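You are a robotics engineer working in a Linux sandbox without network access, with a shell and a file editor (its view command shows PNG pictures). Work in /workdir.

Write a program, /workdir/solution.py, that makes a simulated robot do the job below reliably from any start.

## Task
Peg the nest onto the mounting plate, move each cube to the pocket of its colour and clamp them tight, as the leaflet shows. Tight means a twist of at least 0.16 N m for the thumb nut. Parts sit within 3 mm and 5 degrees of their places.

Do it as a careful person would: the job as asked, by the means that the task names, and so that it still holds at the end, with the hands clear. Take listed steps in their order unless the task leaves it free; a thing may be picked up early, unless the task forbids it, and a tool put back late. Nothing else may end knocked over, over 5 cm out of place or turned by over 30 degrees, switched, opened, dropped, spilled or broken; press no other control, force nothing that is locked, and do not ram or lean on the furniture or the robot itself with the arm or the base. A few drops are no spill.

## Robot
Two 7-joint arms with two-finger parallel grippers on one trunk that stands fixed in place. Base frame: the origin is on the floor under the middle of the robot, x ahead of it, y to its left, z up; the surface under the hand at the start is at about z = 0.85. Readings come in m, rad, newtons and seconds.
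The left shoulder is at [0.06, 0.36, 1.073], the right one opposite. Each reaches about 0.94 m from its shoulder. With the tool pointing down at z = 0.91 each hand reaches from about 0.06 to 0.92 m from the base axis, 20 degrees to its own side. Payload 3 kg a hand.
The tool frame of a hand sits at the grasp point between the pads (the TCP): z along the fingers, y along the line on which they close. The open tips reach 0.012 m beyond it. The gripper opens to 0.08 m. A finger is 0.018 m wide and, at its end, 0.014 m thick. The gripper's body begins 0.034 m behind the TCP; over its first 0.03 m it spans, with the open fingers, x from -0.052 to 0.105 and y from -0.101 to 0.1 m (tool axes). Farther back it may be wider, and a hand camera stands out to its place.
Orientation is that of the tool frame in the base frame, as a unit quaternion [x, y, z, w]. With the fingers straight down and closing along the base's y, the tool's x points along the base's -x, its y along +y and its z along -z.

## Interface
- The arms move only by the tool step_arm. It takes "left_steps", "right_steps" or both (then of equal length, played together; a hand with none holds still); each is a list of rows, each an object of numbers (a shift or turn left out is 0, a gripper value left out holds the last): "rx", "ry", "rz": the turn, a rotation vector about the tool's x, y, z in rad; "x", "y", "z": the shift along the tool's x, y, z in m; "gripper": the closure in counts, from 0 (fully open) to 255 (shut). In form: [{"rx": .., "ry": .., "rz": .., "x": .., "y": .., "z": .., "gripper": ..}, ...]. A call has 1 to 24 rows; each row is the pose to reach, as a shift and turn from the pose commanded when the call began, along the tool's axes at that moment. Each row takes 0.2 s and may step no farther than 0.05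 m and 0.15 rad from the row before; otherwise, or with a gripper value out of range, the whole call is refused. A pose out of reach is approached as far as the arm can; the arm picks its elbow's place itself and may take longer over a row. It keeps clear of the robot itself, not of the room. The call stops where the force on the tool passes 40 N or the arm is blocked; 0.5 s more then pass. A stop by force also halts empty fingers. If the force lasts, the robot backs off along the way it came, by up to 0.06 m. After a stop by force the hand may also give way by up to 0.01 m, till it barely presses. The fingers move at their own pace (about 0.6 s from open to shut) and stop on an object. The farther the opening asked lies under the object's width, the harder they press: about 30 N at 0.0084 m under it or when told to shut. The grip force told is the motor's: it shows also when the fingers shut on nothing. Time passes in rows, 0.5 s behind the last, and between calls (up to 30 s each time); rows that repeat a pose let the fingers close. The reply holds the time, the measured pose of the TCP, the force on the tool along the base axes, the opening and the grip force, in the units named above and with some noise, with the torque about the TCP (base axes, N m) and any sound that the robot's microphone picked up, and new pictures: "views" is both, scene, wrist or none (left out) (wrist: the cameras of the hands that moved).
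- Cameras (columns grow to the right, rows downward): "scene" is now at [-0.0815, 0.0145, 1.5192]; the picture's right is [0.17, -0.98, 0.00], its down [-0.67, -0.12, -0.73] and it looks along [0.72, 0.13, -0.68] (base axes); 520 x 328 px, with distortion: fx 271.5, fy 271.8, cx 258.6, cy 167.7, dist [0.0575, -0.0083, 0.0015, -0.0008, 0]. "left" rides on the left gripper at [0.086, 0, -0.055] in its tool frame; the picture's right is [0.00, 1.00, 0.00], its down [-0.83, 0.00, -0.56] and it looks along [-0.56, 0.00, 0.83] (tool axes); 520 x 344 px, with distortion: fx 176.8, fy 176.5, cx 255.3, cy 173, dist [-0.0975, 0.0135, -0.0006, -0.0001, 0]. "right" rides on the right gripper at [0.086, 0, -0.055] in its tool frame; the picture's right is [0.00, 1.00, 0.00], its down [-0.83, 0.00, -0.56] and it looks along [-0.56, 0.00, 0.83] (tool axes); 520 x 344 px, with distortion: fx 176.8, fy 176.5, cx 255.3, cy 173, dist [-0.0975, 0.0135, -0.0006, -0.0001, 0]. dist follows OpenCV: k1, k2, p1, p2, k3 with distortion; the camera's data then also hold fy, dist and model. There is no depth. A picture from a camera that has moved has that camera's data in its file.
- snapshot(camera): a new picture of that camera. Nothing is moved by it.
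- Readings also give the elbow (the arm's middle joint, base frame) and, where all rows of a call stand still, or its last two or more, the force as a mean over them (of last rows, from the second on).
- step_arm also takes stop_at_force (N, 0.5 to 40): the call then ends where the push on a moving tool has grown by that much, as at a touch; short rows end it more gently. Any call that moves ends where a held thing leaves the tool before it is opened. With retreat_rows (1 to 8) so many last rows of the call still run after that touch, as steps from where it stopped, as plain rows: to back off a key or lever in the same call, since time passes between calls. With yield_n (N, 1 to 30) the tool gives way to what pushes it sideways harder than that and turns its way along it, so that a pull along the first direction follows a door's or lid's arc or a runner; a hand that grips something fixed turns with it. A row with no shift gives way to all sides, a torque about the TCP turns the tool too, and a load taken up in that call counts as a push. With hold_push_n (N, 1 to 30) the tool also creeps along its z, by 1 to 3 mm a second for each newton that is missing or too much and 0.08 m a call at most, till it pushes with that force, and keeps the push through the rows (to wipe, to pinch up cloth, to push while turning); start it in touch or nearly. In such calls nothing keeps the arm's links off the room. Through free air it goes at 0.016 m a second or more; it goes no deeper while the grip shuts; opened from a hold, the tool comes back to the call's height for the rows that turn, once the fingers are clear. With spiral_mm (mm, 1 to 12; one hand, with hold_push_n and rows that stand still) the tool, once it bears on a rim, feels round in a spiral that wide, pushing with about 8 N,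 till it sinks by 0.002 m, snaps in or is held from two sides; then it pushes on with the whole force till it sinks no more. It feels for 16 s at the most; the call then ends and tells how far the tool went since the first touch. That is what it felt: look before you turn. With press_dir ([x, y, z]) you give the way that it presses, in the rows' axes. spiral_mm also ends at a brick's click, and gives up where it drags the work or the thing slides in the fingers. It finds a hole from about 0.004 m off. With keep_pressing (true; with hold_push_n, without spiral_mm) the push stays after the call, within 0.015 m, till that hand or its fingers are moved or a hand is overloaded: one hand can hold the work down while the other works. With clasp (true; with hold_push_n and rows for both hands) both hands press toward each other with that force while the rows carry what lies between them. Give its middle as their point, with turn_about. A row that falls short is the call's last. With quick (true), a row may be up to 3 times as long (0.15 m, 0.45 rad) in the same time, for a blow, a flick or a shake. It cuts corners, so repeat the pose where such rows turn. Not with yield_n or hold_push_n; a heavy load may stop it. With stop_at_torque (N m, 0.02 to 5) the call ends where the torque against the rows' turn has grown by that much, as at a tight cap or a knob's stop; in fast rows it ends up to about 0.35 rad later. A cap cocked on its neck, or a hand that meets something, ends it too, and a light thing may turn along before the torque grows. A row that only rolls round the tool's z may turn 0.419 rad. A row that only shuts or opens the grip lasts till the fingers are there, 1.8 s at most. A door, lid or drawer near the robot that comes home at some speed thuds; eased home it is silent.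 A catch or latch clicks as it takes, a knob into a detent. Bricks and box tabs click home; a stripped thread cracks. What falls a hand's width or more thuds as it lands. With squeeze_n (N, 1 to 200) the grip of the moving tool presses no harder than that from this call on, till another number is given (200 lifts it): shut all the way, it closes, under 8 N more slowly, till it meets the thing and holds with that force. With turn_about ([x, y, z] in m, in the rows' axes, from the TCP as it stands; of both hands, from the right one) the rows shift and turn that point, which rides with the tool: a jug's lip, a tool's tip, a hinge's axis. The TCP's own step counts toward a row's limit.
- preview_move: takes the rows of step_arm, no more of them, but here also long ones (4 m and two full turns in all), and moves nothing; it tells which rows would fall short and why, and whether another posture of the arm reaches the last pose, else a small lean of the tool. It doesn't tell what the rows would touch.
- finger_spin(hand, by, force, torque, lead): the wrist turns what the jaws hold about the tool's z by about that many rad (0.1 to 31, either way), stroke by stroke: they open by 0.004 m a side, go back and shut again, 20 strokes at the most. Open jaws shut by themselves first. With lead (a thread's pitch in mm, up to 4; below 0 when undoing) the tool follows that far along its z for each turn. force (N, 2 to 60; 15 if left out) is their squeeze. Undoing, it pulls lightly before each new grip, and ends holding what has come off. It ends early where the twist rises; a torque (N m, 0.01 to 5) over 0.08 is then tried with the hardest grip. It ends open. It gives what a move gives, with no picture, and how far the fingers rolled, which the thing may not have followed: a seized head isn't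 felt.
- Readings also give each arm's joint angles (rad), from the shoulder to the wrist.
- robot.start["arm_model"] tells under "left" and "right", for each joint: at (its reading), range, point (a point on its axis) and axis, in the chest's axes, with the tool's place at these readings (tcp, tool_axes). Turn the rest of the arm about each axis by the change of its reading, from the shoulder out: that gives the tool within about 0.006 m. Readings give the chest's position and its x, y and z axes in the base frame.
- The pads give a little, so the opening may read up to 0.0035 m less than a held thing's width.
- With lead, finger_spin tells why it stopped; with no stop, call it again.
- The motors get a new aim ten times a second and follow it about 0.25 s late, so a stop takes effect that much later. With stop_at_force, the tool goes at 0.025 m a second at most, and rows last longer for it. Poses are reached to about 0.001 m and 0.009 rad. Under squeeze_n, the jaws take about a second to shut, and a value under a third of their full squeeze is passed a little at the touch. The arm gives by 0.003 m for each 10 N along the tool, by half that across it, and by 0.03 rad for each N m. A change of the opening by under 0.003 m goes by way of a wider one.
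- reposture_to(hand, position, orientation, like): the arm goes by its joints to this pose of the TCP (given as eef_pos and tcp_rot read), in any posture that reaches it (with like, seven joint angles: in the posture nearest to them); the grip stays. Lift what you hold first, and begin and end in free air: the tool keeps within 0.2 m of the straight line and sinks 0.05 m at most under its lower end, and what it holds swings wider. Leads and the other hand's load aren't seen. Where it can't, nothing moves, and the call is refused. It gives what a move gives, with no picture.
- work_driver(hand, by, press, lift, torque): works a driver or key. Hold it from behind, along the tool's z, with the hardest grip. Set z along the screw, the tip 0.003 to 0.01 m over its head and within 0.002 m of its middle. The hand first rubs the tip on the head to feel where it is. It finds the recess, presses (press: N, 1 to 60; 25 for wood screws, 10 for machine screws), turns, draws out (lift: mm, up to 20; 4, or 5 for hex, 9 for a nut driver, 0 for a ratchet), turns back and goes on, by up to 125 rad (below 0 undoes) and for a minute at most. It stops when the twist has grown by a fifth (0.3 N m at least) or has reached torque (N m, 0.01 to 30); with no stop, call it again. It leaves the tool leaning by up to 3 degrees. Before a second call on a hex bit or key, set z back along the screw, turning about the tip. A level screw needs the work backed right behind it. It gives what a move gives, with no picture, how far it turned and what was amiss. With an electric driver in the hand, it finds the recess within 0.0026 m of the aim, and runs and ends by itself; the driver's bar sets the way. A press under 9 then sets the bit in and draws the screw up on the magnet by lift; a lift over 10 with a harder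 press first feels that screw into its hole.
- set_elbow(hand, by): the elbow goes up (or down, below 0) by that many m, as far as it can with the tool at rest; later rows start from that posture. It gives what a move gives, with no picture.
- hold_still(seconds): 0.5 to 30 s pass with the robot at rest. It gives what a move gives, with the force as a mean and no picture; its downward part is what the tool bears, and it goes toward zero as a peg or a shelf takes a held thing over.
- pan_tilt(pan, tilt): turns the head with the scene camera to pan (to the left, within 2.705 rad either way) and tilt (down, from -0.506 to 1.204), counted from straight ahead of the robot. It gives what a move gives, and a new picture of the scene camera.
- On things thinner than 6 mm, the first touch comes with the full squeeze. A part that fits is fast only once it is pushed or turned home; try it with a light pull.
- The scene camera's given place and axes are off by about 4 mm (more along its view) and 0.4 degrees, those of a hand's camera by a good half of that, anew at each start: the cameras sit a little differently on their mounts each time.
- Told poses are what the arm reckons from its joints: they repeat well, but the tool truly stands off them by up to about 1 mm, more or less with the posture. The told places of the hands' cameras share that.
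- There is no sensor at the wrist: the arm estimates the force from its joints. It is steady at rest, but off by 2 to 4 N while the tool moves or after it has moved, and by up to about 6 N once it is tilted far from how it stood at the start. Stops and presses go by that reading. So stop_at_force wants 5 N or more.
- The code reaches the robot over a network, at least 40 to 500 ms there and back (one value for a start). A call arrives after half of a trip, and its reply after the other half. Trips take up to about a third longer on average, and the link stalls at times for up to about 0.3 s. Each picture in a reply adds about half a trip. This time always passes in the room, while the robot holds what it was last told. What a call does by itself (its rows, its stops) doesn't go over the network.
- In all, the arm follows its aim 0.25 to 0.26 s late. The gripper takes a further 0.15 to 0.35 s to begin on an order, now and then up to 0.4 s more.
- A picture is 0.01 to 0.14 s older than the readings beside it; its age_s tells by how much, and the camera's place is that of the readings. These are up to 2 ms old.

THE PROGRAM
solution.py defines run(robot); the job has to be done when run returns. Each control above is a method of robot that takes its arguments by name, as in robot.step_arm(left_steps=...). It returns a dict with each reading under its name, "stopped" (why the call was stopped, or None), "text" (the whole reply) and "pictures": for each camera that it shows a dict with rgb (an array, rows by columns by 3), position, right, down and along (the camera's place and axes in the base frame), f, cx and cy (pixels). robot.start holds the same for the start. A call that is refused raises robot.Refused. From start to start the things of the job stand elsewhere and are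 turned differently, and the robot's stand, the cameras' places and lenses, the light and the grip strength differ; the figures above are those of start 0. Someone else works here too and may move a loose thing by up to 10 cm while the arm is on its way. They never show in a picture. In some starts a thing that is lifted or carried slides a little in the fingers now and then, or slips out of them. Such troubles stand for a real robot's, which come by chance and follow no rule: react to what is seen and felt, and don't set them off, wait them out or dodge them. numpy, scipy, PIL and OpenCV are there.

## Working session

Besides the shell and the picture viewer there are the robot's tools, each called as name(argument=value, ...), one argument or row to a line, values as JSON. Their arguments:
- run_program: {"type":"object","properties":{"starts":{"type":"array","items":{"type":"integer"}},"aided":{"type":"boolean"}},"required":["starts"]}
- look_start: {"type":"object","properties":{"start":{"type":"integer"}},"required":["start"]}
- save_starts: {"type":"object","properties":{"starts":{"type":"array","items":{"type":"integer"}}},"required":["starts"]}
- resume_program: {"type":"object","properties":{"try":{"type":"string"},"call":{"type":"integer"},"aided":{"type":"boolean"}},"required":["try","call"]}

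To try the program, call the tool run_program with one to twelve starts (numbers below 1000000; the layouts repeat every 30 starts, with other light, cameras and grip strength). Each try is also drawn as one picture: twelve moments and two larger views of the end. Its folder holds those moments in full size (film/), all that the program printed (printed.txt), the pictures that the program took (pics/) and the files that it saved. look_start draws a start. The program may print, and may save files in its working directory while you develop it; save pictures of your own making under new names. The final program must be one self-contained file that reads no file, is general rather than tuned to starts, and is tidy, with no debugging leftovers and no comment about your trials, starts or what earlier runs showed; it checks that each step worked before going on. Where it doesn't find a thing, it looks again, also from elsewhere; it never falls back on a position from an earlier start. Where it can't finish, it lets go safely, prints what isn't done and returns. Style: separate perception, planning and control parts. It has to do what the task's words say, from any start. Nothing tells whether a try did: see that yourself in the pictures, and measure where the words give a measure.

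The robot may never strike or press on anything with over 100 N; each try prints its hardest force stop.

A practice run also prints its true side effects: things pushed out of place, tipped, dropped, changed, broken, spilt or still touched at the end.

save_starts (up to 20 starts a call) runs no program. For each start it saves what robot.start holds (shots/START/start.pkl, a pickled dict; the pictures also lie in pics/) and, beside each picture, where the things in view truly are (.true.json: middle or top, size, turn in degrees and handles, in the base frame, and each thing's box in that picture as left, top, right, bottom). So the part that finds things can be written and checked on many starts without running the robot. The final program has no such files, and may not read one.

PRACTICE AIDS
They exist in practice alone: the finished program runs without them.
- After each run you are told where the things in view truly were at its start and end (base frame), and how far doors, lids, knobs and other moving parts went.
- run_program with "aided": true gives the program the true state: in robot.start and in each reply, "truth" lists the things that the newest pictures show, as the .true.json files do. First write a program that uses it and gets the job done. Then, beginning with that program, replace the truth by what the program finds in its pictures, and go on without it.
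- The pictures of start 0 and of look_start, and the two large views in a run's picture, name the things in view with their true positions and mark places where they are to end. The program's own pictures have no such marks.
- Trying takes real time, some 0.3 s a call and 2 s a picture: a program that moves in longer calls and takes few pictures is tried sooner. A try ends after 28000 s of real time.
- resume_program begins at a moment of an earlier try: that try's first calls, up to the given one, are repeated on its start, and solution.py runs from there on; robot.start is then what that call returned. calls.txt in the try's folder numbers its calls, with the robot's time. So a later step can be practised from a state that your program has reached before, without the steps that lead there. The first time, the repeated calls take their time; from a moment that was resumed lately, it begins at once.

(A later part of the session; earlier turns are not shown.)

```bash
cd /workdir && cat dev/parts/30_view.py dev/parts/40_fit.py
```

```text
# --------------------------------------------------------------------------
# Perception: pictures
# --------------------------------------------------------------------------

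WORK_AREA = ((0.3, 1.12), (-0.75, 0.75))


class View:
    """One picture with its camera; `hand` holds the solids of the hand that hide a part of it."""

    def __init__(self, picture, correction, bias, hand):
        axes = np.column_stack([picture["right"], picture["down"], picture["along"]])
        self.told = frame(picture["position"] + bias, Rotation.from_matrix(axes).as_matrix())
        self.pose = corrected(self.told, correction)
        self.focal = np.array([picture["f"], picture.get("fy", picture["f"])])
        self.centre = np.array([picture["cx"], picture["cy"]])
        self.dist = np.array(picture.get("dist", np.zeros(5)), float)
        self.hand = list(hand)
        self.image = cv2.GaussianBlur(np.asarray(picture["rgb"], np.float32), (0, 0), 0.6) + 6
        self.size = np.array(self.image.shape[1::-1])
        self.image /= self._table_colour()

    @property
    def eye(self):
        return self.pose[:3, 3]

    def project(self, points, pose=None):
        """Pixels of points; those behind the camera or far outside its field land outside."""
        pose = self.pose if pose is None else pose
        local = (points - pose[:3, 3]) @ pose[:3, :3]
        x, y = np.moveaxis(local[..., :2] / np.maximum(local[..., 2:], 1e-6), -1, 0)
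        k1, k2, p1, p2, k3 = self.dist
        r2 = np.minimum(x * x + y * y, 9.0)
        radial = 1 + r2 * (k1 + r2 * (k2 + r2 * k3))
        bent = np.stack([x * radial + 2 * p1 * x * y + p2 * (r2 + 2 * x * x),
                         y * radial + p1 * (r2 + 2 * y * y) + 2 * p2 * x * y], -1)
        return np.where((r2 < 9.0)[..., None], bent * self.focal + self.centre, -99.0)

    def contains(self, pixels, margin=2):
        return np.all((pixels >= margin) & (pixels < self.size - 1 - margin), axis=-1)

    def sees(self, points):
        """Which points lie in the picture and are not behind the hand."""
        hidden = cast(self.eye, points - self.eye, self.hand)[0] < 1
        return self.contains(self.project(points)) & ~hidden

    def sample(self, pixels):
        grid = np.asarray(pixels, np.float32).reshape(-1, pixels.shape[-2], 2)
        colours = cv2.remap(self.image, grid, None, cv2.INTER_CUBIC, borderMode=cv2.BORDER_REPLICATE)
        return np.maximum(colours, 0.01).reshape(pixels.shape[:-1] + (3,))

    def _table_colour(self):
        """The colour of the grey table, by which brightness and colour cast are taken out."""
        points = plane_grid(WORK_AREA, 0.012, TABLE_Z).reshape(-1, 3)
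        points = points[self.sees(points)]
        colours = self.sample(self.project(points)) if len(points) > 50 else self.image[::4, ::4]
        logs = np.log(colours.reshape(-1, 3))
        logs = logs[np.ptp(logs, axis=1) <= max(0.35, np.percentile(np.ptp(logs, axis=1), 10))]
        level = logs.mean(1)
        lit = level >= np.percentile(level, 30)
        return np.exp(np.median(logs[lit] - level[lit, None], axis=0) + np.percentile(level, 60))


def corrected(camera, correction):
    return camera @ frame(correction[:3], turn(correction[3:]))


def plane_grid(area, step, z):
    xs, ys = (np.arange(low, high, step) for low, high in area)
    x, y = np.meshgrid(xs, ys)
    return np.stack([x, y, np.full_like(x, z)], -1)


def ramp(value, low, high):
    return np.clip((value - low) / (high - low), 0, 1)


def likeness(paint, rgb):
    """How well colours that are relative to the table's match a paint, from 0 to 1."""
    r, g, b = np.moveaxis(rgb, -1, 0)
    if paint == "white":
        return ramp(g, 0.4, 0.9) * ramp(np.abs(r - b) / g, 0.4, 0.25)
    if paint == "dark":
        return ramp(g, 0.9, 0.45)
    high, low = (b, r) if paint in ("blue", "tray") else (r, b)
    hue = (g - low) / np.maximum(high - low, 1e-3)
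    least, most = {"blue": (-0.1, 0.39), "tray": (0.3, 0.8), "red": (-0.2, 0.22),
                   "orange": (0.22, 0.56), "gold": (0.58, 1.1)}[paint]
    return (ramp(high / low, 1.25, 1.7) * ramp(hue, least - 0.05, least + 0.05)
            * ramp(hue, most + 0.05, most - 0.05))


def cast(eye, rays, solids):
    """Where rays from the eye first meet the solids: (multiple of the ray, index, face)."""
    depth = np.full(len(rays), np.inf)
    index = np.full(len(rays), -1)
    face = np.zeros(len(rays), int)
    for number, solid in enumerate(solids):
        start = (eye - solid.pose[:3, 3]) @ solid.pose[:3, :3]
        way = rays @ solid.pose[:3, :3]
        way = np.where(np.abs(way) < 1e-12, 1e-12, way)
        enter = (-np.sign(way) * solid.half - start) / way
        leave = (np.sign(way) * solid.half - start) / way
        if solid.round:
            square = np.sum(way[:, :2] ** 2, axis=1)
            middle = -way[:, :2] @ start[:2] / square
            inside = middle ** 2 - (start[:2] @ start[:2] - solid.half[0] ** 2) / square
            chord = np.sign(inside) * np.sqrt(np.abs(inside))
            enter[:, :2], leave[:, :2] = (middle - chord)[:, None], (middle + chord)[:, None]
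        first = enter.max(1)
        hit = (first < leave.min(1)) & (first > 0) & (first < depth)
        depth[hit], index[hit], face[hit] = first[hit], number, enter[hit].argmax(1)
    return depth, index, face


# --------------------------------------------------------------------------
# Perception: fitting a part's edges to pictures
# --------------------------------------------------------------------------

# How far a fit may stray from its guess: shifts along, then turns about, x, y and z.
ON_TABLE = (0.02, 0.02, 0.001, 0.004, 0.004, 0.5)
ANY_POSE = (0.02, 0.02, 0.006, 0.1, 0.1, 0.5)
NUT_POSE = (0.02, 0.02, 0.006, 0.2, 0.2, 0.01)
SEATED_POSE = (0.01, 0.01, 0.0005, 0.02, 0.02, 0.1)
IN_HAND = (0.003, 0.0007, 0.004, 0.01, 0.1, 0.015)
IN_PLACE = (0.001, 0.001, 0.0003, 0.002, 0.002, 0.015)
CONFIRMED, GOOD_FIT = 0.45, 0.7
PIXEL_NOISE = 0.5
EDGE_EVIDENCE = 20      # the errors along an edge are alike, so a view counts as this many points at most


@dataclass
class Match:
    """A part's fitted pose, with the shares of its edges and faces that the pictures bear out."""
    part: Part
    pose: np.ndarray
    support: float
    colour: float
    count: int

    @property
    def quality(self):
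        return self.support * self.colour if self.count >= 15 else 0.0


def edge_points(solids, spacing):
    """Points and tangents along the edges of the solids that are traced."""
    points, tangents = [], []
    for solid in (s for s in solids if s.traced):
        thin = solid.half[2] < 2 * SKIN
        lines = []
        if solid.round:
            angles = np.linspace(0, 2 * math.pi, max(12, int(12 * solid.half[0] / spacing)), False)
            ring = np.column_stack([np.cos(angles), np.sin(angles), np.zeros_like(angles)])
            lines = [((ring + UP * side) * solid.half, np.cross(UP, ring))
                     for side in ((1,) if thin else (-1, 1))]
        else:
            for axis, corner in itertools.product(range(2 if thin else 3), CORNERS):
                count = max(1, int(2 * solid.half[axis] / spacing))
                steps = np.linspace(-1, 1, count + 2)[1:-1]
                line = np.insert(np.tile(corner, (count, 1)).astype(float), axis, steps, 1)
                if not thin or corner[1] > 0:
                    lines.append((line * solid.half, np.tile(np.eye(3)[axis], (count, 1))))
        points += [transform(solid.pose, line) for line, _ in lines]
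        tangents += [along @ solid.pose[:3, :3].T for _, along in lines]
    return np.vstack(points), np.vstack(tangents)


def colour_step(paint_a, paint_b):
    """The way in which the colour changes from one paint to another; zeros if it is unknown."""
    a, b = PAINTS.get(paint_a), PAINTS.get(paint_b)
    step = np.subtract(b or (0, 0, 0), a or (0, 0, 0)).astype(float)
    if a is None or b is None:
        step -= step.mean()
    return unit(step) if np.linalg.norm(step) > 0.1 else np.zeros(3)


def visible_edges(view, solids, others):
    """The solids' edges that show in a view: points, normals in the picture, colour steps."""
    distance = np.linalg.norm(solids[0].pose[:3, 3] - view.eye)
    points, tangents = edge_points(solids, min(0.004, 2.5 * distance / view.focal[0]))
    scene = solids + list(others) + view.hand
    rays = points - view.eye
    length = np.linalg.norm(rays, axis=1, keepdims=True)
    across = unit(np.cross(rays, tangents)) * length / view.focal[0]
    pixels = view.project(points)
    keep = view.contains(pixels, 4) & (cast(view.eye, rays, scene)[0] > 1 - 0.0007 / length[:, 0])
    sides = [cast(view.eye, rays + across * side, scene) for side in (-1.2, 1.2)]
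    for depth, index, _ in sides + [cast(view.eye, rays + across * s, scene) for s in (-3, 3)]:
        keep &= (index < len(scene) - len(view.hand)) | (depth > 1.15)
    (_, index_a, face_a), (_, index_b, face_b) = sides
    paints = [solid.paint for solid in scene] + ["other"]
    keep &= (index_a != index_b) | (face_a != face_b)
    keep &= (index_a >= 0) | (index_b >= 0)
    pairs = [(paints[a], paints[b]) for a, b in zip(index_a[keep], index_b[keep])]
    known = {pair: colour_step(*pair) for pair in set(pairs)}
    steps = np.array([known[pair] for pair in pairs]).reshape(-1, 3)
    points, pixels = points[keep], pixels[keep]
    along = unit(view.project(points + 1e-4 * tangents[keep]) - pixels)
    normals = along[:, ::-1] * (1, -1)
    normals *= np.sign(np.sum(normals * (view.project(points + across[keep]) - pixels), 1))[:, None]
    return points, normals, steps


def find_edges(view, points, normals, steps, reach):
    """Look along the normals for the edges: where they lie, and how clear they are (0 to 1)."""
    offsets = np.arange(-reach - 1.5, reach + 1.6, 0.5)
    along = normals[:, ::-1] * (1, -1)
    line = view.project(points)[:, None] + offsets[None, :, None] * normals[:, None]
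    profile = np.mean([view.sample(line + s * along[:, None]) for s in (-0.8, 0, 0.8)], axis=0)
    change = profile[:, 2:] - profile[:, :-2]
    signed = np.einsum("nkc,nc->nk", change, steps)
    slope = np.where(steps.any(1)[:, None], signed, np.linalg.norm(change, axis=2))
    contrast = slope / (profile[:, 1:-1].mean(2) + 0.25)
    before, here, after = slope[:, :-2], slope[:, 1:-1], slope[:, 2:]
    clear = np.maximum(contrast[:, 1:-1], 0)
    peak = (here >= before) & (here > after)
    merit = peak * clear / (clear + 0.15) * np.exp(-0.5 * (offsets[2:-2] / reach) ** 2)
    best = (np.arange(len(points)), merit.argmax(1))
    bend = np.minimum(before[best] - 2 * here[best] + after[best], -1e-9)
    offset = offsets[2:-2][best[1]] + np.clip(0.25 * (before[best] - after[best]) / bend, -0.5, 0.5)
    pixels = view.project(points) + offset[:, None] * normals
    return pixels, peak[best] * ramp(clear[best], 0.015, 0.07)


def observe(view, part, pose, reach, others=()):
    """The part's edges as a view shows them: own points, normals, pixels and weights."""
    points, normals, steps = visible_edges(view, placed(part.solids, pose), others)
    if not len(points):
        return points, normals, normals, np.zeros(0)
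    pixels, weights = find_edges(view, points, normals, steps, reach)
    return transform(inverse(pose), points), normals, pixels, weights


def edge_errors(view, pose, seen, camera=None):
    points, normals, pixels, _ = seen
    return np.sum((view.project(transform(pose, points), camera) - pixels) * normals, axis=1)


def nudged(pose, change, axes):
    return frame(pose[:3, 3] + axes @ change[:3], turn(axes @ change[3:]) @ pose[:3, :3])


def fit(part, guess, views, freedom, reach=5.0, axes=np.eye(3), others=(), start=np.zeros(6), lit=True):
    """Fit the part's edges to the views, beginning at the guess changed by `start`.

    Colours count only for a part that is `lit`, that is, not in the shade of the hand.
    """
    change, prior = np.array(start, float), np.diag(1 / np.square(freedom))
    for span in (reach, reach * 0.7, max(reach * 0.45, 1.5), 1.5, 1.5):
        seen = [observe(view, part, nudged(guess, change, axes), span, others) for view in views]
        weights = np.concatenate([s[3] * EDGE_EVIDENCE / max(s[3].sum(), EDGE_EVIDENCE) for s in seen])

        def errors(trial):
            pose = nudged(guess, trial, axes)
            return np.concatenate([edge_errors(view, pose, s) for view, s in zip(views, seen)])

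        error = errors(change)
        slopes = np.column_stack([(errors(change + d) - error) / 1e-5 for d in np.eye(6) * 1e-5])
        step = np.zeros(6)
        for scale in np.geomspace(span * 0.7, max(span * 0.2, 0.4), 4):
            trust = weights / (1 + ((error + slopes @ step) / scale) ** 2) ** 2 / PIXEL_NOISE ** 2
            step = -np.linalg.solve(slopes.T @ (slopes * trust[:, None]) + prior,
                                    slopes.T @ (trust * error) + prior @ change)
        change += step
    pose = nudged(guess, change, axes)
    hits = np.concatenate([s[3] for s in seen]) * ramp(np.abs(errors(change)), 1.2, 0.6)
    colour = colour_share(part, pose, views, others) if lit else 1.0
    return Match(part, pose, hits.sum() / max(len(hits), 1), colour, len(hits))


def fit_from(starts, part, guess, views, freedom, good, **options):
    """Fit from one start after the other till the quality is good; else the best of these fits."""
    matches = []
    for start in starts:
        matches.append(fit(part, guess, views, freedom, start=start, **options))
        if matches[-1].quality >= good:
            break
    return max(matches, key=lambda match: match.quality)


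def starts_about(**changes):
    """Starts for a fit, the nearest first: all blends of the given changes of x, y, z, rx, ry and rz."""
    values = [(0.0,) + changes.get(name, ()) for name in ("x", "y", "z", "rx", "ry", "rz")]
    return sorted(itertools.product(*values), key=lambda s: math.hypot(*s[:3]) + 0.03 * math.hypot(*s[3:]))


TILTS = starts_about(rx=(-0.25, 0.25), ry=(-0.25, 0.25))
SETTLINGS = starts_about(z=(-0.005, 0.005), rx=(-0.25, 0.25), ry=(-0.25, 0.25))
SLIDES = starts_about(x=(-0.005, 0.005), z=(0.005, 0.01, 0.015), ry=(-0.2, 0.2))


def free_pose(part):
    return NUT_POSE if part is NUT else ANY_POSE


def colour_share(part, pose, views, others=()):
    """The share of the part's visible painted tops that show their paint, for the worst paint."""
    solids, shares = placed(part.solids, pose), {}
    spread = np.array([(x, y, 1) for x in np.linspace(-0.7, 0.7, 5) for y in np.linspace(-0.7, 0.7, 5)])
    for view, (number, solid) in itertools.product(views, enumerate(solids)):
        if solid.traced and solid.paint in PAINTS and solid.half[:2].min() > 0.007:
            points = transform(solid.pose, spread * solid.half * ((0.7, 0.7, 1) if solid.round else 1))
            first = cast(view.eye, points - view.eye, solids + list(others) + view.hand)[1]
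            pixels = view.project(points)
            pixels = pixels[(first == number) & view.contains(pixels)]
            if len(pixels):
                shares.setdefault(solid.paint, []).extend(likeness(solid.paint, view.sample(pixels)))
    return min((float(np.mean(s)) for s in shares.values() if len(s) >= 8), default=0.0)


def calibrate(views, poses):
    """The error of a hand camera's mount and the plate's pose, from views of the plate's holes."""
    seen = [observe(view, PLATE, pose, 1.5) for view, pose in zip(views, poses)]
    spread = np.array([0.003, 0.003, 0.005, 0.005, 0.005, 0.005])

    def plate(x):
        return upright(x[6], x[7], TABLE_Z + PLATE_HEIGHT, x[8])

    def errors(x):
        edges = [edge_errors(view, plate(x), s, corrected(view.told, x[:6])) * s[3] for view, s in zip(views, seen)]
        return np.concatenate(edges + [PIXEL_NOISE * x[:6] / spread])

    start = np.concatenate([np.zeros(6), poses[0][:2, 3], [yaw_of(poses[0])]])
    x = least_squares(errors, start, x_scale=0.001, loss="soft_l1", f_scale=PIXEL_NOISE).x
    return x[:6], plate(x)
```

```bash
cd /workdir && cat dev/parts/50_find.py dev/trace.py dev/lg.py dev/tw.py; sh dev/build.sh; ls runs | tail -20
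```

```text
# --------------------------------------------------------------------------
# Perception: searching the table
# --------------------------------------------------------------------------

class TopView:
    """A view as seen from straight above on one level, turned so that its x lies along a yaw."""

    def __init__(self, layers, origin, step, yaw):
        rows, columns = layers["seen"].shape
        cos, sin = abs(math.cos(yaw)), abs(math.sin(yaw))
        self.size = (int(columns * cos + rows * sin) + 1, int(columns * sin + rows * cos) + 1)
        spin = turn(UP * yaw)[:2, :2]
        self.warp = np.column_stack([spin, np.array([columns, rows]) / 2 - spin @ self.size / 2])
        self.layers, self.origin, self.step, self.turned = layers, origin, step, {}

    def __getitem__(self, name):
        if name not in self.turned:
            if name in ("edge x", "edge y"):
                slope = cv2.Sobel(self["rgb"], -1, int(name == "edge x"), int(name == "edge y")) / 4
                contrast = np.linalg.norm(slope, axis=2) / (self["rgb"].mean(2) + 0.25)
                self.turned[name] = contrast / (contrast + 0.12)
            else:
                if name not in self.layers:
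                    self.layers[name] = likeness(name, self.layers["rgb"]) * self.layers["seen"]
                self.turned[name] = cv2.warpAffine(self.layers[name].astype(np.float32), self.warp, self.size,
                                                   flags=cv2.INTER_LINEAR | cv2.WARP_INVERSE_MAP)
        return self.turned[name]

    def mean(self, name, width, length=None, at=(0, 0)):
        """For each cell, a layer's mean over a rectangle that lies `at` from that cell."""
        cells = [2 * int(round(s / self.step / 2 - 0.5 + 1e-6)) + 1 for s in (width, length or width)]
        x, y = (int(round(s / self.step)) for s in at)
        return np.roll(cv2.blur(self[name], tuple(max(c, 1) for c in cells)), (-y, -x), (0, 1))

    def place(self, row, column):
        return self.origin + self.warp @ (column, row, 1) * self.step


def plate_score(top):
    hole = top.mean("light", 0.04) - top.mean("light", 0.014)
    small = [top.mean("light", 0.018, at=at) - top.mean("light", 0.005, at=at) for _, at in PLATE_HOLES[1:]]
    lines = np.minimum(top.mean("edge x", 0.05, 0.12, (0.04, 0)), top.mean("edge x", 0.05, 0.12, (-0.04, 0)))
    return (np.minimum(hole, 0.8) + np.mean(np.clip(small, -0.1, 0.15), axis=0) * 5 - 2 * lines) * top.mean("seen", 0.1)


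def nest_score(top):
    def patch(colour, i, j):
        at = (i * POCKET_OFFSET, j * POCKET_OFFSET)
        return 2 * top.mean(colour, 0.034, at=at) - 1.5 * top.mean(colour, 0.06, at=at)
    return sum(patch(*pocket) for pocket in POCKETS) / 4


def clamp_score(top):
    arms = (top.mean("orange", 0.112, 0.014) + top.mean("orange", 0.014, 0.112)) / 2
    return arms - top.mean("orange", 0.12)


def nut_score(top):
    return top.mean("gold", 0.024) - top.mean("gold", 0.06)


def tray_score(top):
    return 2 * top.mean("tray", 0.17, 0.34) - top.mean("tray", 0.21, 0.38)


def cube_score(colour):
    def score(top):
        half = CUBE_SIZE / 2
        sides = [top.mean("edge x", 0.005, 0.04, (s * half, 0)) for s in (-1, 1)]
        sides += [top.mean("edge y", 0.04, 0.005, (0, s * half)) for s in (-1, 1)]
        rough = top.mean("edge x", 0.036) + top.mean("edge y", 0.036)
        outline = np.mean(np.sqrt(np.maximum(sides, 0)), axis=0) ** 2
        return (outline - rough * 0.7 + 0.2) * top.mean(colour, 0.044) ** 2 * top.mean("seen", 0.06) ** 2
    return score


@dataclass(frozen=True)
class Search:
    """How a part is looked for and when it counts as found."""
    score: object       # rates each cell of a TopView as the part's place
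    rest: float         # the height of the part's origin when it lies on the table
    level: float        # the height over its origin at which the score looks
    yaws: np.ndarray
    freedom: tuple
    least_score: float
    least_quality: float


SEARCHES = {
    PLATE: Search(plate_score, TABLE_Z + PLATE_HEIGHT, 0, np.radians(np.arange(-12, 13, 3)),
                  (0.02, 0.02, 0.004, 0.01, 0.01, 0.5), 0.3, 0.65),
    NEST: Search(nest_score, TABLE_Z + 0.011, FLOOR_Z, np.radians(np.arange(0, 360, 10)), ANY_POSE, 0.3, 0.45),
    CLAMP: Search(clamp_score, TABLE_Z + 0.002, ARM_HEIGHT, np.radians(np.arange(0, 90, 6)),
                  (0.02, 0.02, 0.004, 0.03, 0.03, 0.5), 0.3, 0.45),
    NUT: Search(nut_score, TABLE_Z, 0.012, np.zeros(1), (0.02, 0.02, 0.003, 0.2, 0.2, 0.01), 0.25, 0.3),
    TRAY: Search(tray_score, TABLE_Z, 0.008, np.radians(np.arange(0, 180, 10)), ON_TABLE, 0.3, 0.22),
    **{part: Search(cube_score(colour), TABLE_Z, CUBE_SIZE, np.radians(np.arange(0, 90, 6)),
                    (0.02, 0.02, 0.002, 0.004, 0.004, 0.5), 0.2, 0.72 if colour == "white" else 0.55)
       for colour, part in CUBES.items()},
}


def around(pose, radius):
    return tuple((middle - radius, middle + radius) for middle in pose[:2, 3])


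def candidates(part, view, area, lift, screens, count=4):
    """The likeliest poses of a part in one view, if it lies flat, `lift` over the table."""
    search, step = SEARCHES[part], 0.002
    points = plane_grid(area, step, search.rest + search.level + lift)
    coarse = points[::3, ::3]
    seen = view.sees(coarse.reshape(-1, 3)).reshape(coarse.shape[:2])
    seen &= np.linalg.norm(coarse - view.eye, axis=2) < 2.8 * (view.eye[2] - TABLE_Z)
    seen &= cast(view.eye, coarse.reshape(-1, 3) - view.eye, screens)[0].reshape(seen.shape) > 1
    if not seen.any():
        return []
    rows, columns = (slice(3 * i.min(), 3 * i.max() + 3) for i in np.nonzero(seen))
    points = points[rows, columns]
    seen = np.kron(seen, np.ones((3, 3)))[rows, columns][:points.shape[0], :points.shape[1]]
    rgb = view.sample(view.project(points))
    layers = {"rgb": rgb, "light": np.log(rgb[..., 1]), "seen": seen}
    found = []
    for yaw in search.yaws:
        top = TopView(layers, points[0, 0, :2], step, yaw)
        score = search.score(top).astype(np.float32) * (top["seen"] > 0.5)
        peaks = (score >= cv2.dilate(score, np.ones((15, 15)))) & (score > search.least_score)
        found += [(score[r, c], upright(*top.place(r, c), search.rest + lift, yaw))
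                  for r, c in zip(*np.nonzero(peaks))]
    best = []
    for _, pose in sorted(found, key=lambda item: -item[0]):
        if len(best) < count and all(flat_distance(pose, other) > 0.012 for other in best):
            best.append(pose)
    return best


def find(part, view, area=WORK_AREA, lift=0.0, others=(), askew=False):
    """The places in an area where a view shows the part, which lies flat unless it may be `askew`."""
    search, matches = SEARCHES[part], []
    for guess in candidates(part, view, area, lift, others):
        reach = np.clip(0.006 * view.focal[0] / np.linalg.norm(guess[:3, 3] - view.eye), 3, 8)
        match = fit(part, guess, [view], search.freedom, reach, others=others)
        if askew and match.quality < search.least_quality and match.colour > 0.7:
            match = fit_from(TILTS, part, guess, [view], free_pose(part), GOOD_FIT, reach=reach, others=others)
        matches += [match] if match.quality >= search.least_quality else []
    return matches




# ---- development tracing ----
import pickle as _pk, time as _time, traceback as _tb
np.set_printoptions(precision=4, suppress=True, linewidth=200)
_log = open('log.txt', 'w', buffering=1)
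def L(*a): print(*a, file=_log)
def _p(T): return '(%.4f %.4f %.4f y%.1f t%.1f)' % (*T[:3, 3], math.degrees(yaw_of(T)), math.degrees(tilt_of(T)))
_N = [0]; _truth = [[]]
_NAMES = {'cube nest': NEST, 'cross clamp': CLAMP, 'thumb nut': NUT, 'blue cube': CUBES['blue'], 'red cube': CUBES['red'], 'white cube': CUBES['white'], 'nest kit tray': TRAY}
class _Robot:
    def __init__(s, r): s._r = r; s.start = r.start; s.Refused = r.Refused; s.last = r.start
    def __getattr__(s, name):
        def call(**k):
            _N[0] += 1
            short = {a: (b if not a.endswith('_steps') else '%d rows, last %s' % (len(b), {c: round(v, 4) for c, v in b[-1].items() if abs(v) > 5e-5}) + (' g%s' % b[0]['gripper'] if 'gripper' in b[0] else '')) for a, b in k.items()}
            try: r = getattr(s._r, name)(**k)
            except s.Refused as e:
                L('#%d' % _N[0], name, short, 'REFUSED', e); raise
            side = k.get('hand') or k.get('camera') or ('left' if 'left_steps' in k else 'right')
            L('#%d' % _N[0], name, short)
            if name == 'snapshot':
                _truth[0] = r.get('truth') or []
                _pk.dump(dict(pic=r['pictures'][side], truth=_truth[0], last={a: b for a, b in s.last.items() if a != 'pictures'}), open('%03d.pkl' % _N[0], 'wb'))
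            elif name == 'preview_move': L('     ', r['text'])
            else:
                s.last = r
                extra = [l for l in r['text'].split('\n') if not l.startswith(('left', 'right', 'chest', 'head', 'time_s', 'truth')) and l.strip()]
                L('      t%.1f' % r['time_s'], np.array(r[side + '_eef_pos']), 'F', r[side + '_force'], 'T', r[side + '_torque'], 'gap', r[side + '_finger_gap'], r[side + '_grasp_force'], ' | '.join(extra)[:600])
            return r
        return call
def _vs_truth(m):
    ts = [t for t in _truth[0] if _NAMES.get(t['name']) is m.part]
    if not ts: return ''
    mid = {NEST: 0.0425, CLAMP: 0.01, NUT: 0.008, TRAY: 0.007}.get(m.part, 0.025)
    c = transform(m.pose, [0, 0, mid]); t = min(ts, key=lambda t: np.linalg.norm(c - t['centre']))
    return 'err %s dyaw %.1f truetilt %s' % (((c - t['centre']) * 1000).round(1), math.degrees(wrap(yaw_of(m.pose) - math.radians(t['yaw'] + 90), m.part.period)), t['tilt'])
_fit, _fit_from, _find, _quiet = fit, fit_from, find, [0]
def _show(m, guess, views, freedom, tag=''):
    if not _quiet[0]: L('   fit', m.part.name, _p(m.pose), 'd', ((m.pose - guess)[:3, 3] * 1000).round(1), 'q %.2f/%.2f n%d' % (m.support, m.colour, m.count), {id(IN_HAND): 'inhand', id(IN_PLACE): 'inplace', id(SEATED_POSE): 'seated', id(ANY_POSE): 'any', id(NUT_POSE): 'any'}.get(id(freedom), ''), tag, 'v%d' % len(views), _vs_truth(m))
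def fit(part, guess, views, freedom, *a, **k):
    m = _fit(part, guess, views, freedom, *a, **k); _show(m, guess, views, freedom); return m
def fit_from(starts, part, guess, views, freedom, *a, **k):
    _quiet[0] += 1; m = _fit_from(starts, part, guess, views, freedom, *a, **k); _quiet[0] -= 1
    _show(m, guess, views, freedom, 'multi'); return m
def find(part, view, *a, **k):
    _quiet[0] += 1; ms = _find(part, view, *a, **k); _quiet[0] -= 1
    for m in ms: _show(m, m.pose, [view], None, 'found')
    if not ms: L('   nofind', part.name)
    return ms
_pick = Job.pick
def _pk2(self, thing, grasp, seat):
    L('PICK', thing.part.name, _p(thing.pose), grasp.arm.side, 'lean %.2f settle %s open %.3f cost %.1f' % (tilt_of(grasp.hold @ TOOL_DOWN), turn_vector((grasp.hold @ grasp.held)[:3, :3]).round(2), grasp.opening, grasp.cost), grasp.hold[:3, 3]); return _pick(self, thing, grasp, seat)
Job.pick = _pk2
_lg = Job.let_go
def _lg2(self, gap):
    l = self.load
    L('LETGO', l.thing.part.name, _p(l.pose), 'vs seat', ((l.pose - l.seat.pose)[:3, 3] * 1000).round(1) if l.seat else None); return _lg(self, gap)
Job.let_go = _lg2
_cal = calibrate
def calibrate(views, poses):
    r = _cal(views, poses); L('   calib', len(views), r[0], _p(r[1])); return r
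_follow = Hand.follow
def _f(self, *a, **k):
    r = _follow(self, *a, **k); d = self.pose[:3, 3] - self.aim[:3, 3]
    L('         off', (d * 1000).round(1), np.degrees(turn_vector(self.pose[:3, :3] @ self.aim[:3, :3].T)).round(2)); return r
Hand.follow = _f
_print = print
def print(*a, **k):
    if 'file' in k or not a[0].startswith('Trying'): _print(*a, **k)
    if 'file' not in k: _print('PRINT #%d' % _N[0], *a, file=_log)
_run = run
def run(robot):
    try: _run(_Robot(robot))
    except Exception:
        L(_tb.format_exc()); _print(_tb.format_exc()[-600:])
import sys,re
# usage: lg.py rundir from to : compact log between call numbers
f,a,b=sys.argv[1],int(sys.argv[2]),int(sys.argv[3])
n=0;run=[];out=[]
def flush():
    global run
    if len(run)>3:
        best=max(run,key=lambda l:float(re.search(r' q (\S+)/',l).group(1)))
        out.append(run[0]); out.append(f'   ...{len(run)} fits, best:'+best[6:])
    else: out.extend(run)
    run=[]
cur=''
for l in open(f'runs/{f}/log.txt'):
    l=l.rstrip()
    m=re.match(r'#(\d+) (\S+) (.*)',l)
    if m: n=int(m.group(1))
    if not a<=n<=b: continue
    if l.startswith('   fit'):
        l=re.sub(r'\s+',' ',l); l='   '+l.strip().replace('truetilt','tt')
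        if run and run[-1].split('(')[0]!=l.split('(')[0]: flush()
        run.append(l); continue
    flush()
    if m:
        s=m.group(3); r=re.search(r'(\d+) rows',s); g=re.search(r' g(\d+)',s)
        out.append(f"#{n} {m.group(2)[:4]} {'L' if 'left' in s else 'R'}"+(f" {r.group(1)}r" if r else '')+(f" g{g.group(1)}" if g else '')+(' feel' if 'stop_at' in s else '')+(' spiral' if 'spiral' in s else '')+(' REFUSED'+s.split('REFUSED')[1] if 'REFUSED' in s else ''))
    elif l.startswith('      t'):
        l=re.sub(r'\s+',' ',l); l=re.sub(r' T \[\S+ \S+ (\S+)\]',r' Tz \1',l).replace(',','')
        l=re.sub(r'stops so far: \d+ the hardest at \d+ N( \|)?','',l).replace('the force on the tool changed by as much as was asked','TOUCH')
        out[-1]+=l[:170]
    elif l.startswith('         off'): pass
    else: out.append(l[:200])
flush()
print('\n'.join(out))
import sys,re
for d in sys.argv[1:]:
    L=open(d+'/log.txt').read().split('\n'); o=[]; on=False
    for i,l in enumerate(L):
        if l.startswith('#') and 'finger_spin' in l:
            on=True; r=L[i+1]; m=re.search(r'rolled[^|]*|roll[^|]*',r)
            o.append('\n  SPIN z%s Tz%s %s\n   '%(re.search(r'\[\s*\S+\s+\S+\s+(\S+?)\s*\]',r).group(1),re.search(r'T \[\S+ \S+ (\S+)\]',r).group(1),r.split('gap')[1][12:230]))
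        elif on and l.startswith('#') and 'snapshot' in l: on=False
        elif on and l.startswith('#'):
            o.append(('G' if ' g255' in l else '')+re.search(r'T \[\S+ \S+ (\S+)\]',L[i+1]).group(1))
    print(d,' '.join(o))
018_start31
018_start48
019_start48
020_start61
020_start64
020_start66
020_start67
020_start70
020_start74
020_start79
020_start82
020_start83
020_start86
021_start83
022_start83
023_start61
024_start83
025_start64
026_start66
027_start83
```

View /workdir/start0/pics/000_scene.png

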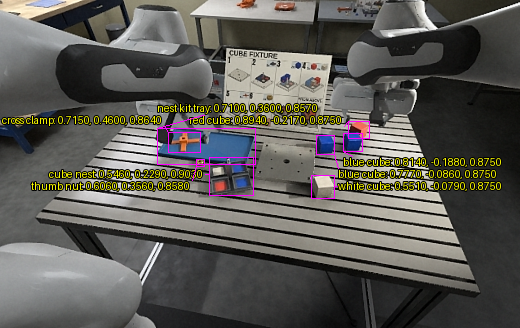

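run_program(
  starts=[112,116,114,117,105,95,93,102,106,107,110,118],
  aided=true,
)

```text
start 112: the program ran to its end; ended at 683 s after 254 calls; force stops 0; side effects: none; picture: runs/028_start112/film.png
truly, at the start (base frame, m): cube nest middle [0.71, 0.123, 0.905], turned -90.0 degrees; blue cube middle [0.885, -0.387, 0.875], turned 117.0 degrees; white cube middle [0.771, -0.496, 0.875], turned 85.0 degrees; red cube middle [0.593, -0.452, 0.875], turned -64.0 degrees; blue cube middle [0.881, -0.295, 0.875], turned 72.0 degrees; cross clamp middle [0.731, 0.296, 0.864], turned -32.0 degrees; thumb nut middle [0.676, 0.02, 0.857], turned -17.0 degrees
truly, at the end (base frame, m): cube nest middle [0.665, -0.102, 0.907], turned -90.0 degrees; blue cube middle [0.7, -0.067, 0.896], turned 180.0 degrees; white cube middle [0.63, -0.136, 0.896], turned 180.0 degrees; red cube middle [0.7, -0.137, 0.896], turned 0.0 degrees; blue cube middle [0.631, -0.066, 0.896], turned 90.0 degrees; cross clamp middle [0.665, -0.102, 0.931], turned -45.0 degrees; thumb nut middle [0.665, -0.102, 0.949], turned 40.0 degrees
truly, parts that move: feeder power switch turns from -12 (shut) to 12 (open) degrees: -12 at the start, -12 to -12 on the way, -12 at the end; hopper lid turns from 0 (shut) to 110 (open) degrees: -0 at the start, -0 to -0 on the way, -0 at the end
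The nut bears a twist of 0.70 N m and stands 0.0 mm over the clamp.
The fixture is built and clamped tight.

start 116: the program ran to its end; ended at 633 s after 239 calls; force stops 0; side effects: none; picture: runs/028_start116/film.png
truly, at the start (base frame, m): cube nest middle [0.72, 0.272, 0.906], turned 39.0 degrees; blue cube middle [0.958, -0.142, 0.875], turned -179.0 degrees; white cube middle [0.731, -0.13, 0.875], turned -91.0 degrees; red cube middle [0.686, -0.265, 0.875], turned 84.0 degrees; blue cube middle [0.59, -0.274, 0.875], turned 12.0 degrees; cross clamp middle [0.725, 0.465, 0.864], turned -48.0 degrees; thumb nut middle [0.559, 0.257, 0.858], turned -67.0 degrees; nest kit tray middle [0.71, 0.41, 0.857], turned -90.0 degrees
truly, at the end (base frame, m): cube nest middle [0.665, 0.099, 0.907], turned -90.0 degrees; blue cube middle [0.63, 0.134, 0.896], turned -180.0 degrees; white cube middle [0.63, 0.064, 0.896], turned -90.0 degrees; red cube middle [0.7, 0.064, 0.896], turned 91.0 degrees; blue cube middle [0.7, 0.134, 0.896], turned -1.0 degrees; cross clamp middle [0.665, 0.099, 0.931], turned -45.0 degrees; thumb nut middle [0.665, 0.099, 0.949], turned -82.0 degrees; nest kit tray middle [0.71, 0.41, 0.857], turned -90.0 degrees
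The nut bears a twist of 0.33 N m and stands 0.4 mm over the clamp.
The fixture is built and clamped tight.

start 114: the program ran to its end; ended at 582 s after 212 calls; force stops 0; side effects: none; picture: runs/028_start114/film.png
truly, at the start (base frame, m): cube nest middle [0.798, 0.213, 0.906], turned 12.0 degrees; blue cube middle [0.865, -0.335, 0.875], turned 176.0 degrees; white cube middle [0.816, -0.179, 0.875], turned -125.0 degrees; red cube middle [0.643, -0.172, 0.875], turned 56.0 degrees; blue cube middle [0.781, -0.334, 0.875], turned -26.0 degrees; cross clamp middle [0.759, 0.393, 0.864], turned -159.0 degrees; thumb nut middle [0.524, 0.357, 0.857], turned 128.0 degrees; nest kit tray middle [0.76, 0.31, 0.857], turned -90.0 degrees
truly, at the end (base frame, m): cube nest middle [0.715, -0.001, 0.907], turned -90.0 degrees; blue cube middle [0.68, 0.034, 0.896], turned 180.0 degrees; white cube middle [0.679, -0.035, 0.896], turned -91.0 degrees; red cube middle [0.749, -0.036, 0.896], turned 89.0 degrees; blue cube middle [0.749, 0.034, 0.896], turned 179.0 degrees; cross clamp middle [0.715, -0.001, 0.931], turned -136.0 degrees; thumb nut middle [0.715, -0.001, 0.949], turned 68.0 degrees
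truly, parts that move: hopper lid turns from 0 (shut) to 110 (open) degrees: -0 at the start, -0 to -0 on the way, -0 at the end; feeder power switch turns from -12 (shut) to 12 (open) degrees: -12 at the start, -12 to -12 on the way, -12 at the end
The nut bears a twist of 0.56 N m and stands 0.0 mm over the clamp.
The fixture is built and clamped tight.

start 117: the program ran to its end; ended at 582 s after 224 calls; force stops 0; side effects: none; picture: runs/028_start117/film.png
truly, at the start (base frame, m): cube nest middle [0.508, 0.068, 0.905], turned -140.0 degrees; blue cube middle [0.848, -0.473, 0.875], turned 26.0 degrees; white cube middle [0.934, -0.275, 0.875], turned 32.0 degrees; red cube middle [0.484, -0.245, 0.875], turned -122.0 degrees; blue cube middle [0.593, -0.269, 0.875], turned 13.0 degrees; cross clamp middle [0.675, 0.315, 0.864], turned -48.0 degrees; thumb nut middle [0.524, 0.333, 0.857], turned 105.0 degrees; nest kit tray middle [0.66, 0.26, 0.857], turned -90.0 degrees; feeder power switch middle [0.971, 0.308, 0.964], turned to -12.0 degrees (shut -12.0, open 12.0); cube fixture leaflet middle [0.92, 0.04, 0.983], turned -90.0 degrees; hopper lid middle [1.053, 0.328, 0.998], turned to -0.0 degrees (shut 0.0, open 110.0); feeder cord middle [0.955, 0.43, 0.864]
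truly, at the end (base frame, m): cube nest middle [0.615, -0.052, 0.907], turned -90.0 degrees; blue cube middle [0.581, -0.016, 0.896], turned 89.0 degrees; white cube middle [0.58, -0.086, 0.896], turned 90.0 degrees; red cube middle [0.65, -0.086, 0.896], turned -90.0 degrees; blue cube middle [0.651, -0.017, 0.896], turned 89.0 degrees; cross clamp middle [0.615, -0.051, 0.931], turned -46.0 degrees; thumb nut middle [0.615, -0.052, 0.949], turned 39.0 degrees; nest kit tray middle [0.66, 0.26, 0.857], turned -90.0 degrees
truly, parts that move: feeder power switch turns from -12 (shut) to 12 (open) degrees: -12 at the start, -12 to -12 on the way, -12 at the end; hopper lid turns from 0 (shut) to 110 (open) degrees: -0 at the start, -0 to -0 on the way, -0 at the end; emergency stop button slides from 0 (shut) to 5 (open) mm: 0 at the start, 0 to 0 on the way, 0 at the end
The nut bears a twist of 0.35 N m and stands 0.4 mm over the clamp.
The fixture is built and clamped tight.

start 105: the program ran to its end; ended at 745 s after 354 calls; force stops 0; side effects: none; picture: runs/028_start105/film.png
truly, at the start (base frame, m): cube nest middle [0.639, 0.273, 0.906], turned 120.0 degrees; blue cube middle [0.908, -0.237, 0.875], turned 36.0 degrees; white cube middle [0.565, -0.293, 0.875], turned -95.0 degrees; red cube middle [0.823, -0.139, 0.875], turned 100.0 degrees; blue cube middle [0.741, -0.096, 0.875], turned -99.0 degrees; cross clamp middle [0.704, 0.491, 0.864], turned 79.0 degrees; thumb nut middle [0.834, 0.299, 0.858], turned 127.0 degrees; nest kit tray middle [0.71, 0.41, 0.857], turned -90.0 degrees
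truly, at the end (base frame, m): cube nest middle [0.665, 0.099, 0.907], turned -90.0 degrees; blue cube middle [0.629, 0.133, 0.896], turned 90.0 degrees; white cube middle [0.629, 0.063, 0.896], turned -90.0 degrees; red cube middle [0.7, 0.064, 0.896], turned 89.0 degrees; blue cube middle [0.7, 0.133, 0.896], turned -91.0 degrees; cross clamp middle [0.664, 0.099, 0.931], turned 45.0 degrees; thumb nut middle [0.665, 0.099, 0.949], turned 82.0 degrees; nest kit tray middle [0.71, 0.41, 0.857], turned -90.0 degrees
truly, parts that move: feeder power switch turns from -12 (shut) to 12 (open) degrees: -12 at the start, -12 to -12 on the way, -12 at the end
The nut bears a twist of 0.00 N m and stands -0.2 mm over the clamp.
The nut bears a twist of 0.00 N m and stands 0.2 mm over the clamp.
The nut bears a twist of 0.40 N m and stands -0.3 mm over the clamp.
The fixture is built and clamped tight.

start 95: the program ran to its end; ended at 614 s after 217 calls; force stops 0; side effects: none; picture: runs/028_start95/film.png
truly, at the start (base frame, m): cube nest middle [0.66, 0.273, 0.905], turned -90.0 degrees; blue cube middle [0.85, -0.351, 0.875], turned 56.0 degrees; white cube middle [0.908, -0.192, 0.875], turned -83.0 degrees; red cube middle [0.778, -0.142, 0.875], turned 107.0 degrees; blue cube middle [0.579, -0.11, 0.875], turned -50.0 degrees; cross clamp middle [0.675, 0.415, 0.864], turned -48.0 degrees; thumb nut middle [0.643, 0.174, 0.858], turned -177.0 degrees; nest kit tray middle [0.66, 0.36, 0.857], turned -90.0 degrees
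truly, at the end (base frame, m): cube nest middle [0.615, 0.048, 0.907], turned -90.0 degrees; blue cube middle [0.581, 0.084, 0.896], turned 89.0 degrees; white cube middle [0.58, 0.014, 0.896], turned -91.0 degrees; red cube middle [0.65, 0.013, 0.896], turned 179.0 degrees; blue cube middle [0.65, 0.083, 0.896], turned 0.0 degrees; cross clamp middle [0.615, 0.049, 0.931], turned -46.0 degrees; thumb nut middle [0.615, 0.048, 0.949], turned -143.0 degrees; nest kit tray middle [0.66, 0.36, 0.857], turned -90.0 degrees
truly, parts that move: feeder power switch turns from -12 (shut) to 12 (open) degrees: -12 at the start, -12 to -12 on the way, -12 at the end
The nut bears a twist of 0.56 N m and stands 1.4 mm over the clamp.
The fixture is built and clamped tight.

start 93: the program ran to its end; ended at 554 s after 211 calls; force stops 0; side effects: none; picture: runs/028_start93/film.png
truly, at the start (base frame, m): cube nest middle [0.55, 0.183, 0.901], turned 3.0 degrees; blue cube middle [0.726, -0.393, 0.875], turned 177.0 degrees; white cube middle [0.951, -0.354, 0.875], turned -16.0 degrees; red cube middle [0.739, -0.236, 0.875], turned -106.0 degrees; blue cube middle [0.542, -0.395, 0.875], turned -72.0 degrees; cross clamp middle [0.725, 0.315, 0.864], turned -48.0 degrees; thumb nut middle [0.581, 0.341, 0.858], turned 80.0 degrees; nest kit tray middle [0.71, 0.26, 0.857], turned -90.0 degrees; cube fixture leaflet middle [0.97, 0.04, 0.983], turned -90.0 degrees
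truly, at the end (base frame, m): cube nest middle [0.665, -0.052, 0.907], turned -90.0 degrees; blue cube middle [0.63, -0.016, 0.896], turned 180.0 degrees; white cube middle [0.629, -0.086, 0.896], turned 0.0 degrees; red cube middle [0.699, -0.086, 0.896], turned -91.0 degrees; blue cube middle [0.7, -0.017, 0.896], turned 0.0 degrees; cross clamp middle [0.664, -0.052, 0.931], turned -46.0 degrees; thumb nut middle [0.665, -0.052, 0.949], turned 5.0 degrees
The nut bears a twist of 0.38 N m and stands -0.3 mm over the clamp.
The fixture is built and clamped tight.

start 102: the program ran to its end; ended at 594 s after 220 calls; force stops 0; side effects: none; picture: runs/028_start102/film.png
truly, at the start (base frame, m): cube nest middle [0.66, 0.173, 0.905], turned -90.0 degrees; blue cube middle [0.692, -0.303, 0.875], turned 90.0 degrees; white cube middle [0.961, -0.436, 0.875], turned 81.0 degrees; red cube middle [0.776, -0.501, 0.875], turned -70.0 degrees; blue cube middle [0.84, -0.221, 0.875], turned 4.0 degrees; cross clamp middle [0.675, 0.315, 0.864], turned -48.0 degrees; thumb nut middle [0.544, 0.165, 0.858], turned 55.0 degrees; nest kit tray middle [0.66, 0.26, 0.857], turned -90.0 degrees; cube fixture leaflet middle [0.92, 0.04, 0.983], turned -90.0 degrees; feeder power switch middle [0.97, 0.309, 0.964], turned to -12.0 degrees (shut -12.0, open 12.0)
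truly, at the end (base frame, m): cube nest middle [0.615, -0.051, 0.907], turned -90.0 degrees; blue cube middle [0.65, -0.016, 0.896], turned 89.0 degrees; white cube middle [0.58, -0.086, 0.896], turned 90.0 degrees; red cube middle [0.65, -0.086, 0.896], turned -1.0 degrees; blue cube middle [0.581, -0.016, 0.896], turned 0.0 degrees; cross clamp middle [0.615, -0.051, 0.931], turned -45.0 degrees; thumb nut middle [0.615, -0.051, 0.949], turned -13.0 degrees; nest kit tray middle [0.66, 0.26, 0.857], turned -90.0 degrees
truly, parts that move: feeder power switch turns from -12 (shut) to 12 (open) degrees: -12 at the start, -12 to -12 on the way, -12 at the end; emergency stop button slides from 0 (shut) to 5 (open) mm: 0 at the start, 0 to 0 on the way, 0 at the end
The nut bears a twist of 0.60 N m and stands -0.9 mm over the clamp.
The fixture is built and clamped tight.

start 106: the program ran to its end; ended at 684 s after 226 calls; force stops 0; side effects: none; picture: runs/028_start106/film.png
truly, at the start (base frame, m): cube nest middle [0.66, 0.173, 0.905], turned -90.0 degrees; blue cube middle [0.959, -0.326, 0.875], turned 26.0 degrees; white cube middle [0.726, -0.378, 0.875], turned -63.0 degrees; red cube middle [0.682, -0.474, 0.875], turned 57.0 degrees; blue cube middle [0.531, -0.187, 0.875], turned 39.0 degrees; cross clamp middle [0.675, 0.315, 0.864], turned -48.0 degrees; thumb nut middle [0.561, 0.435, 0.858], turned -66.0 degrees; nest kit tray middle [0.66, 0.26, 0.857], turned -90.0 degrees; cube fixture leaflet middle [0.92, 0.04, 0.983], turned -90.0 degrees
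truly, at the end (base frame, m): cube nest middle [0.615, -0.052, 0.907], turned -90.0 degrees; blue cube middle [0.581, -0.016, 0.896], turned 90.0 degrees; white cube middle [0.58, -0.086, 0.896], turned 0.0 degrees; red cube middle [0.649, -0.086, 0.896], turned 90.0 degrees; blue cube middle [0.65, -0.016, 0.896], turned 89.0 degrees; cross clamp middle [0.615, -0.052, 0.931], turned -45.0 degrees; thumb nut middle [0.615, -0.052, 0.949], turned -88.0 degrees; nest kit tray middle [0.66, 0.26, 0.857], turned -90.0 degrees
truly, parts that move: feeder power switch turns from -12 (shut) to 12 (open) degrees: -12 at the start, -12 to -12 on the way, -12 at the end; emergency stop button slides from 0 (shut) to 5 (open) mm: 0 at the start, 0 to 0 on the way, 0 at the end
The nut bears a twist of 0.74 N m and stands 0.9 mm over the clamp.
The fixture is built and clamped tight.

start 107: the program ran to its end; ended at 634 s after 227 calls; force stops 0; side effects: none; picture: runs/028_start107/film.png
truly, at the start (base frame, m): cube nest middle [0.61, 0.052, 0.906], turned 93.0 degrees; blue cube middle [0.889, -0.313, 0.875], turned 156.0 degrees; white cube middle [0.881, -0.427, 0.875], turned -32.0 degrees; red cube middle [0.709, -0.269, 0.875], turned 143.0 degrees; blue cube middle [0.764, -0.421, 0.875], turned 124.0 degrees; cross clamp middle [0.688, 0.311, 0.864], turned 106.0 degrees; thumb nut middle [0.559, 0.194, 0.858], turned 87.0 degrees; nest kit tray middle [0.71, 0.21, 0.857], turned -90.0 degrees; cube fixture leaflet middle [0.97, -0.01, 0.983], turned -90.0 degrees
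truly, at the end (base frame, m): cube nest middle [0.665, -0.102, 0.907], turned -90.0 degrees; blue cube middle [0.63, -0.066, 0.896], turned 179.0 degrees; white cube middle [0.629, -0.136, 0.896], turned 0.0 degrees; red cube middle [0.699, -0.137, 0.896], turned 179.0 degrees; blue cube middle [0.7, -0.066, 0.896], turned 179.0 degrees; cross clamp middle [0.665, -0.101, 0.931], turned 134.0 degrees; thumb nut middle [0.665, -0.102, 0.949], turned 86.0 degrees
truly, parts that move: feeder power switch turns from -12 (shut) to 12 (open) degrees: -12 at the start, -12 to -12 on the way, -12 at the end
The nut bears a twist of 0.56 N m and stands -0.1 mm over the clamp.
The fixture is built and clamped tight.

start 110: the program ran to its end; ended at 632 s after 268 calls; force stops 0; side effects: none; picture: runs/028_start110/film.png
truly, at the start (base frame, m): cube nest middle [0.611, 0.209, 0.906], turned 102.0 degrees; blue cube middle [0.983, -0.315, 0.875], turned -89.0 degrees; white cube middle [0.815, -0.283, 0.875], turned -12.0 degrees; red cube middle [0.647, -0.283, 0.875], turned -75.0 degrees; blue cube middle [0.542, -0.316, 0.875], turned -97.0 degrees; cross clamp middle [0.675, 0.415, 0.864], turned -48.0 degrees; thumb nut middle [0.456, 0.389, 0.858], turned 128.0 degrees; nest kit tray middle [0.66, 0.36, 0.857], turned -90.0 degrees; cube fixture leaflet middle [0.92, 0.14, 0.983], turned -90.0 degrees
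truly, at the end (base frame, m): cube nest middle [0.615, 0.049, 0.907], turned -90.0 degrees; blue cube middle [0.579, 0.085, 0.896], turned -90.0 degrees; white cube middle [0.579, 0.015, 0.896], turned 0.0 degrees; red cube middle [0.649, 0.014, 0.896], turned 0.0 degrees; blue cube middle [0.649, 0.084, 0.896], turned -90.0 degrees; cross clamp middle [0.614, 0.049, 0.931], turned -45.0 degrees; thumb nut middle [0.615, 0.049, 0.949], turned 129.0 degrees; nest kit tray middle [0.66, 0.36, 0.857], turned -90.0 degrees
truly, parts that move: feeder power switch turns from -12 (shut) to 12 (open) degrees: -12 at the start, -12 to -12 on the way, -12 at the end; emergency stop button slides from 0 (shut) to 5 (open) mm: 0 at the start, 0 to 0 on the way, 0 at the end
The nut bears a twist of 0.00 N m and stands -0.4 mm over the clamp.
The nut bears a twist of 0.49 N m and stands -0.1 mm over the clamp.
The fixture is built and clamped tight.

start 118: the program ran to its end; ended at 1136 s after 442 calls; force stops 0; side effects: none; picture: runs/028_start118/film.png
truly, at the start (base frame, m): cube nest middle [0.667, 0.031, 0.906], turned 164.0 degrees; blue cube middle [0.832, -0.39, 0.875], turned -93.0 degrees; white cube middle [0.758, -0.508, 0.875], turned 169.0 degrees; red cube middle [0.552, -0.588, 0.875], turned -85.0 degrees; blue cube middle [0.652, -0.291, 0.875], turned 83.0 degrees; cross clamp middle [0.675, 0.215, 0.864], turned -48.0 degrees; thumb nut middle [0.5, 0.214, 0.858], turned -161.0 degrees
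truly, at the end (base frame, m): cube nest middle [0.615, -0.151, 0.907], turned -90.0 degrees; blue cube middle [0.581, -0.115, 0.896], turned -90.0 degrees; white cube middle [0.58, -0.185, 0.896], turned -90.0 degrees; red cube middle [0.651, -0.186, 0.896], turned 0.0 degrees; blue cube middle [0.651, -0.115, 0.896], turned 90.0 degrees; cross clamp middle [0.611, -0.333, 0.86], turned -63.0 degrees; thumb nut middle [0.608, -0.335, 0.878], turned -170.0 degrees
truly, parts that move: feeder power switch turns from -12 (shut) to 12 (open) degrees: -12 at the start, -12 to -12 on the way, -12 at the end; hopper lid turns from 0 (shut) to 110 (open) degrees: -0 at the start, -0 to -0 on the way, -0 at the end
Giving up: too many tries
Not done: the thumb nut is not in place; the thumb nut is not tight.
```

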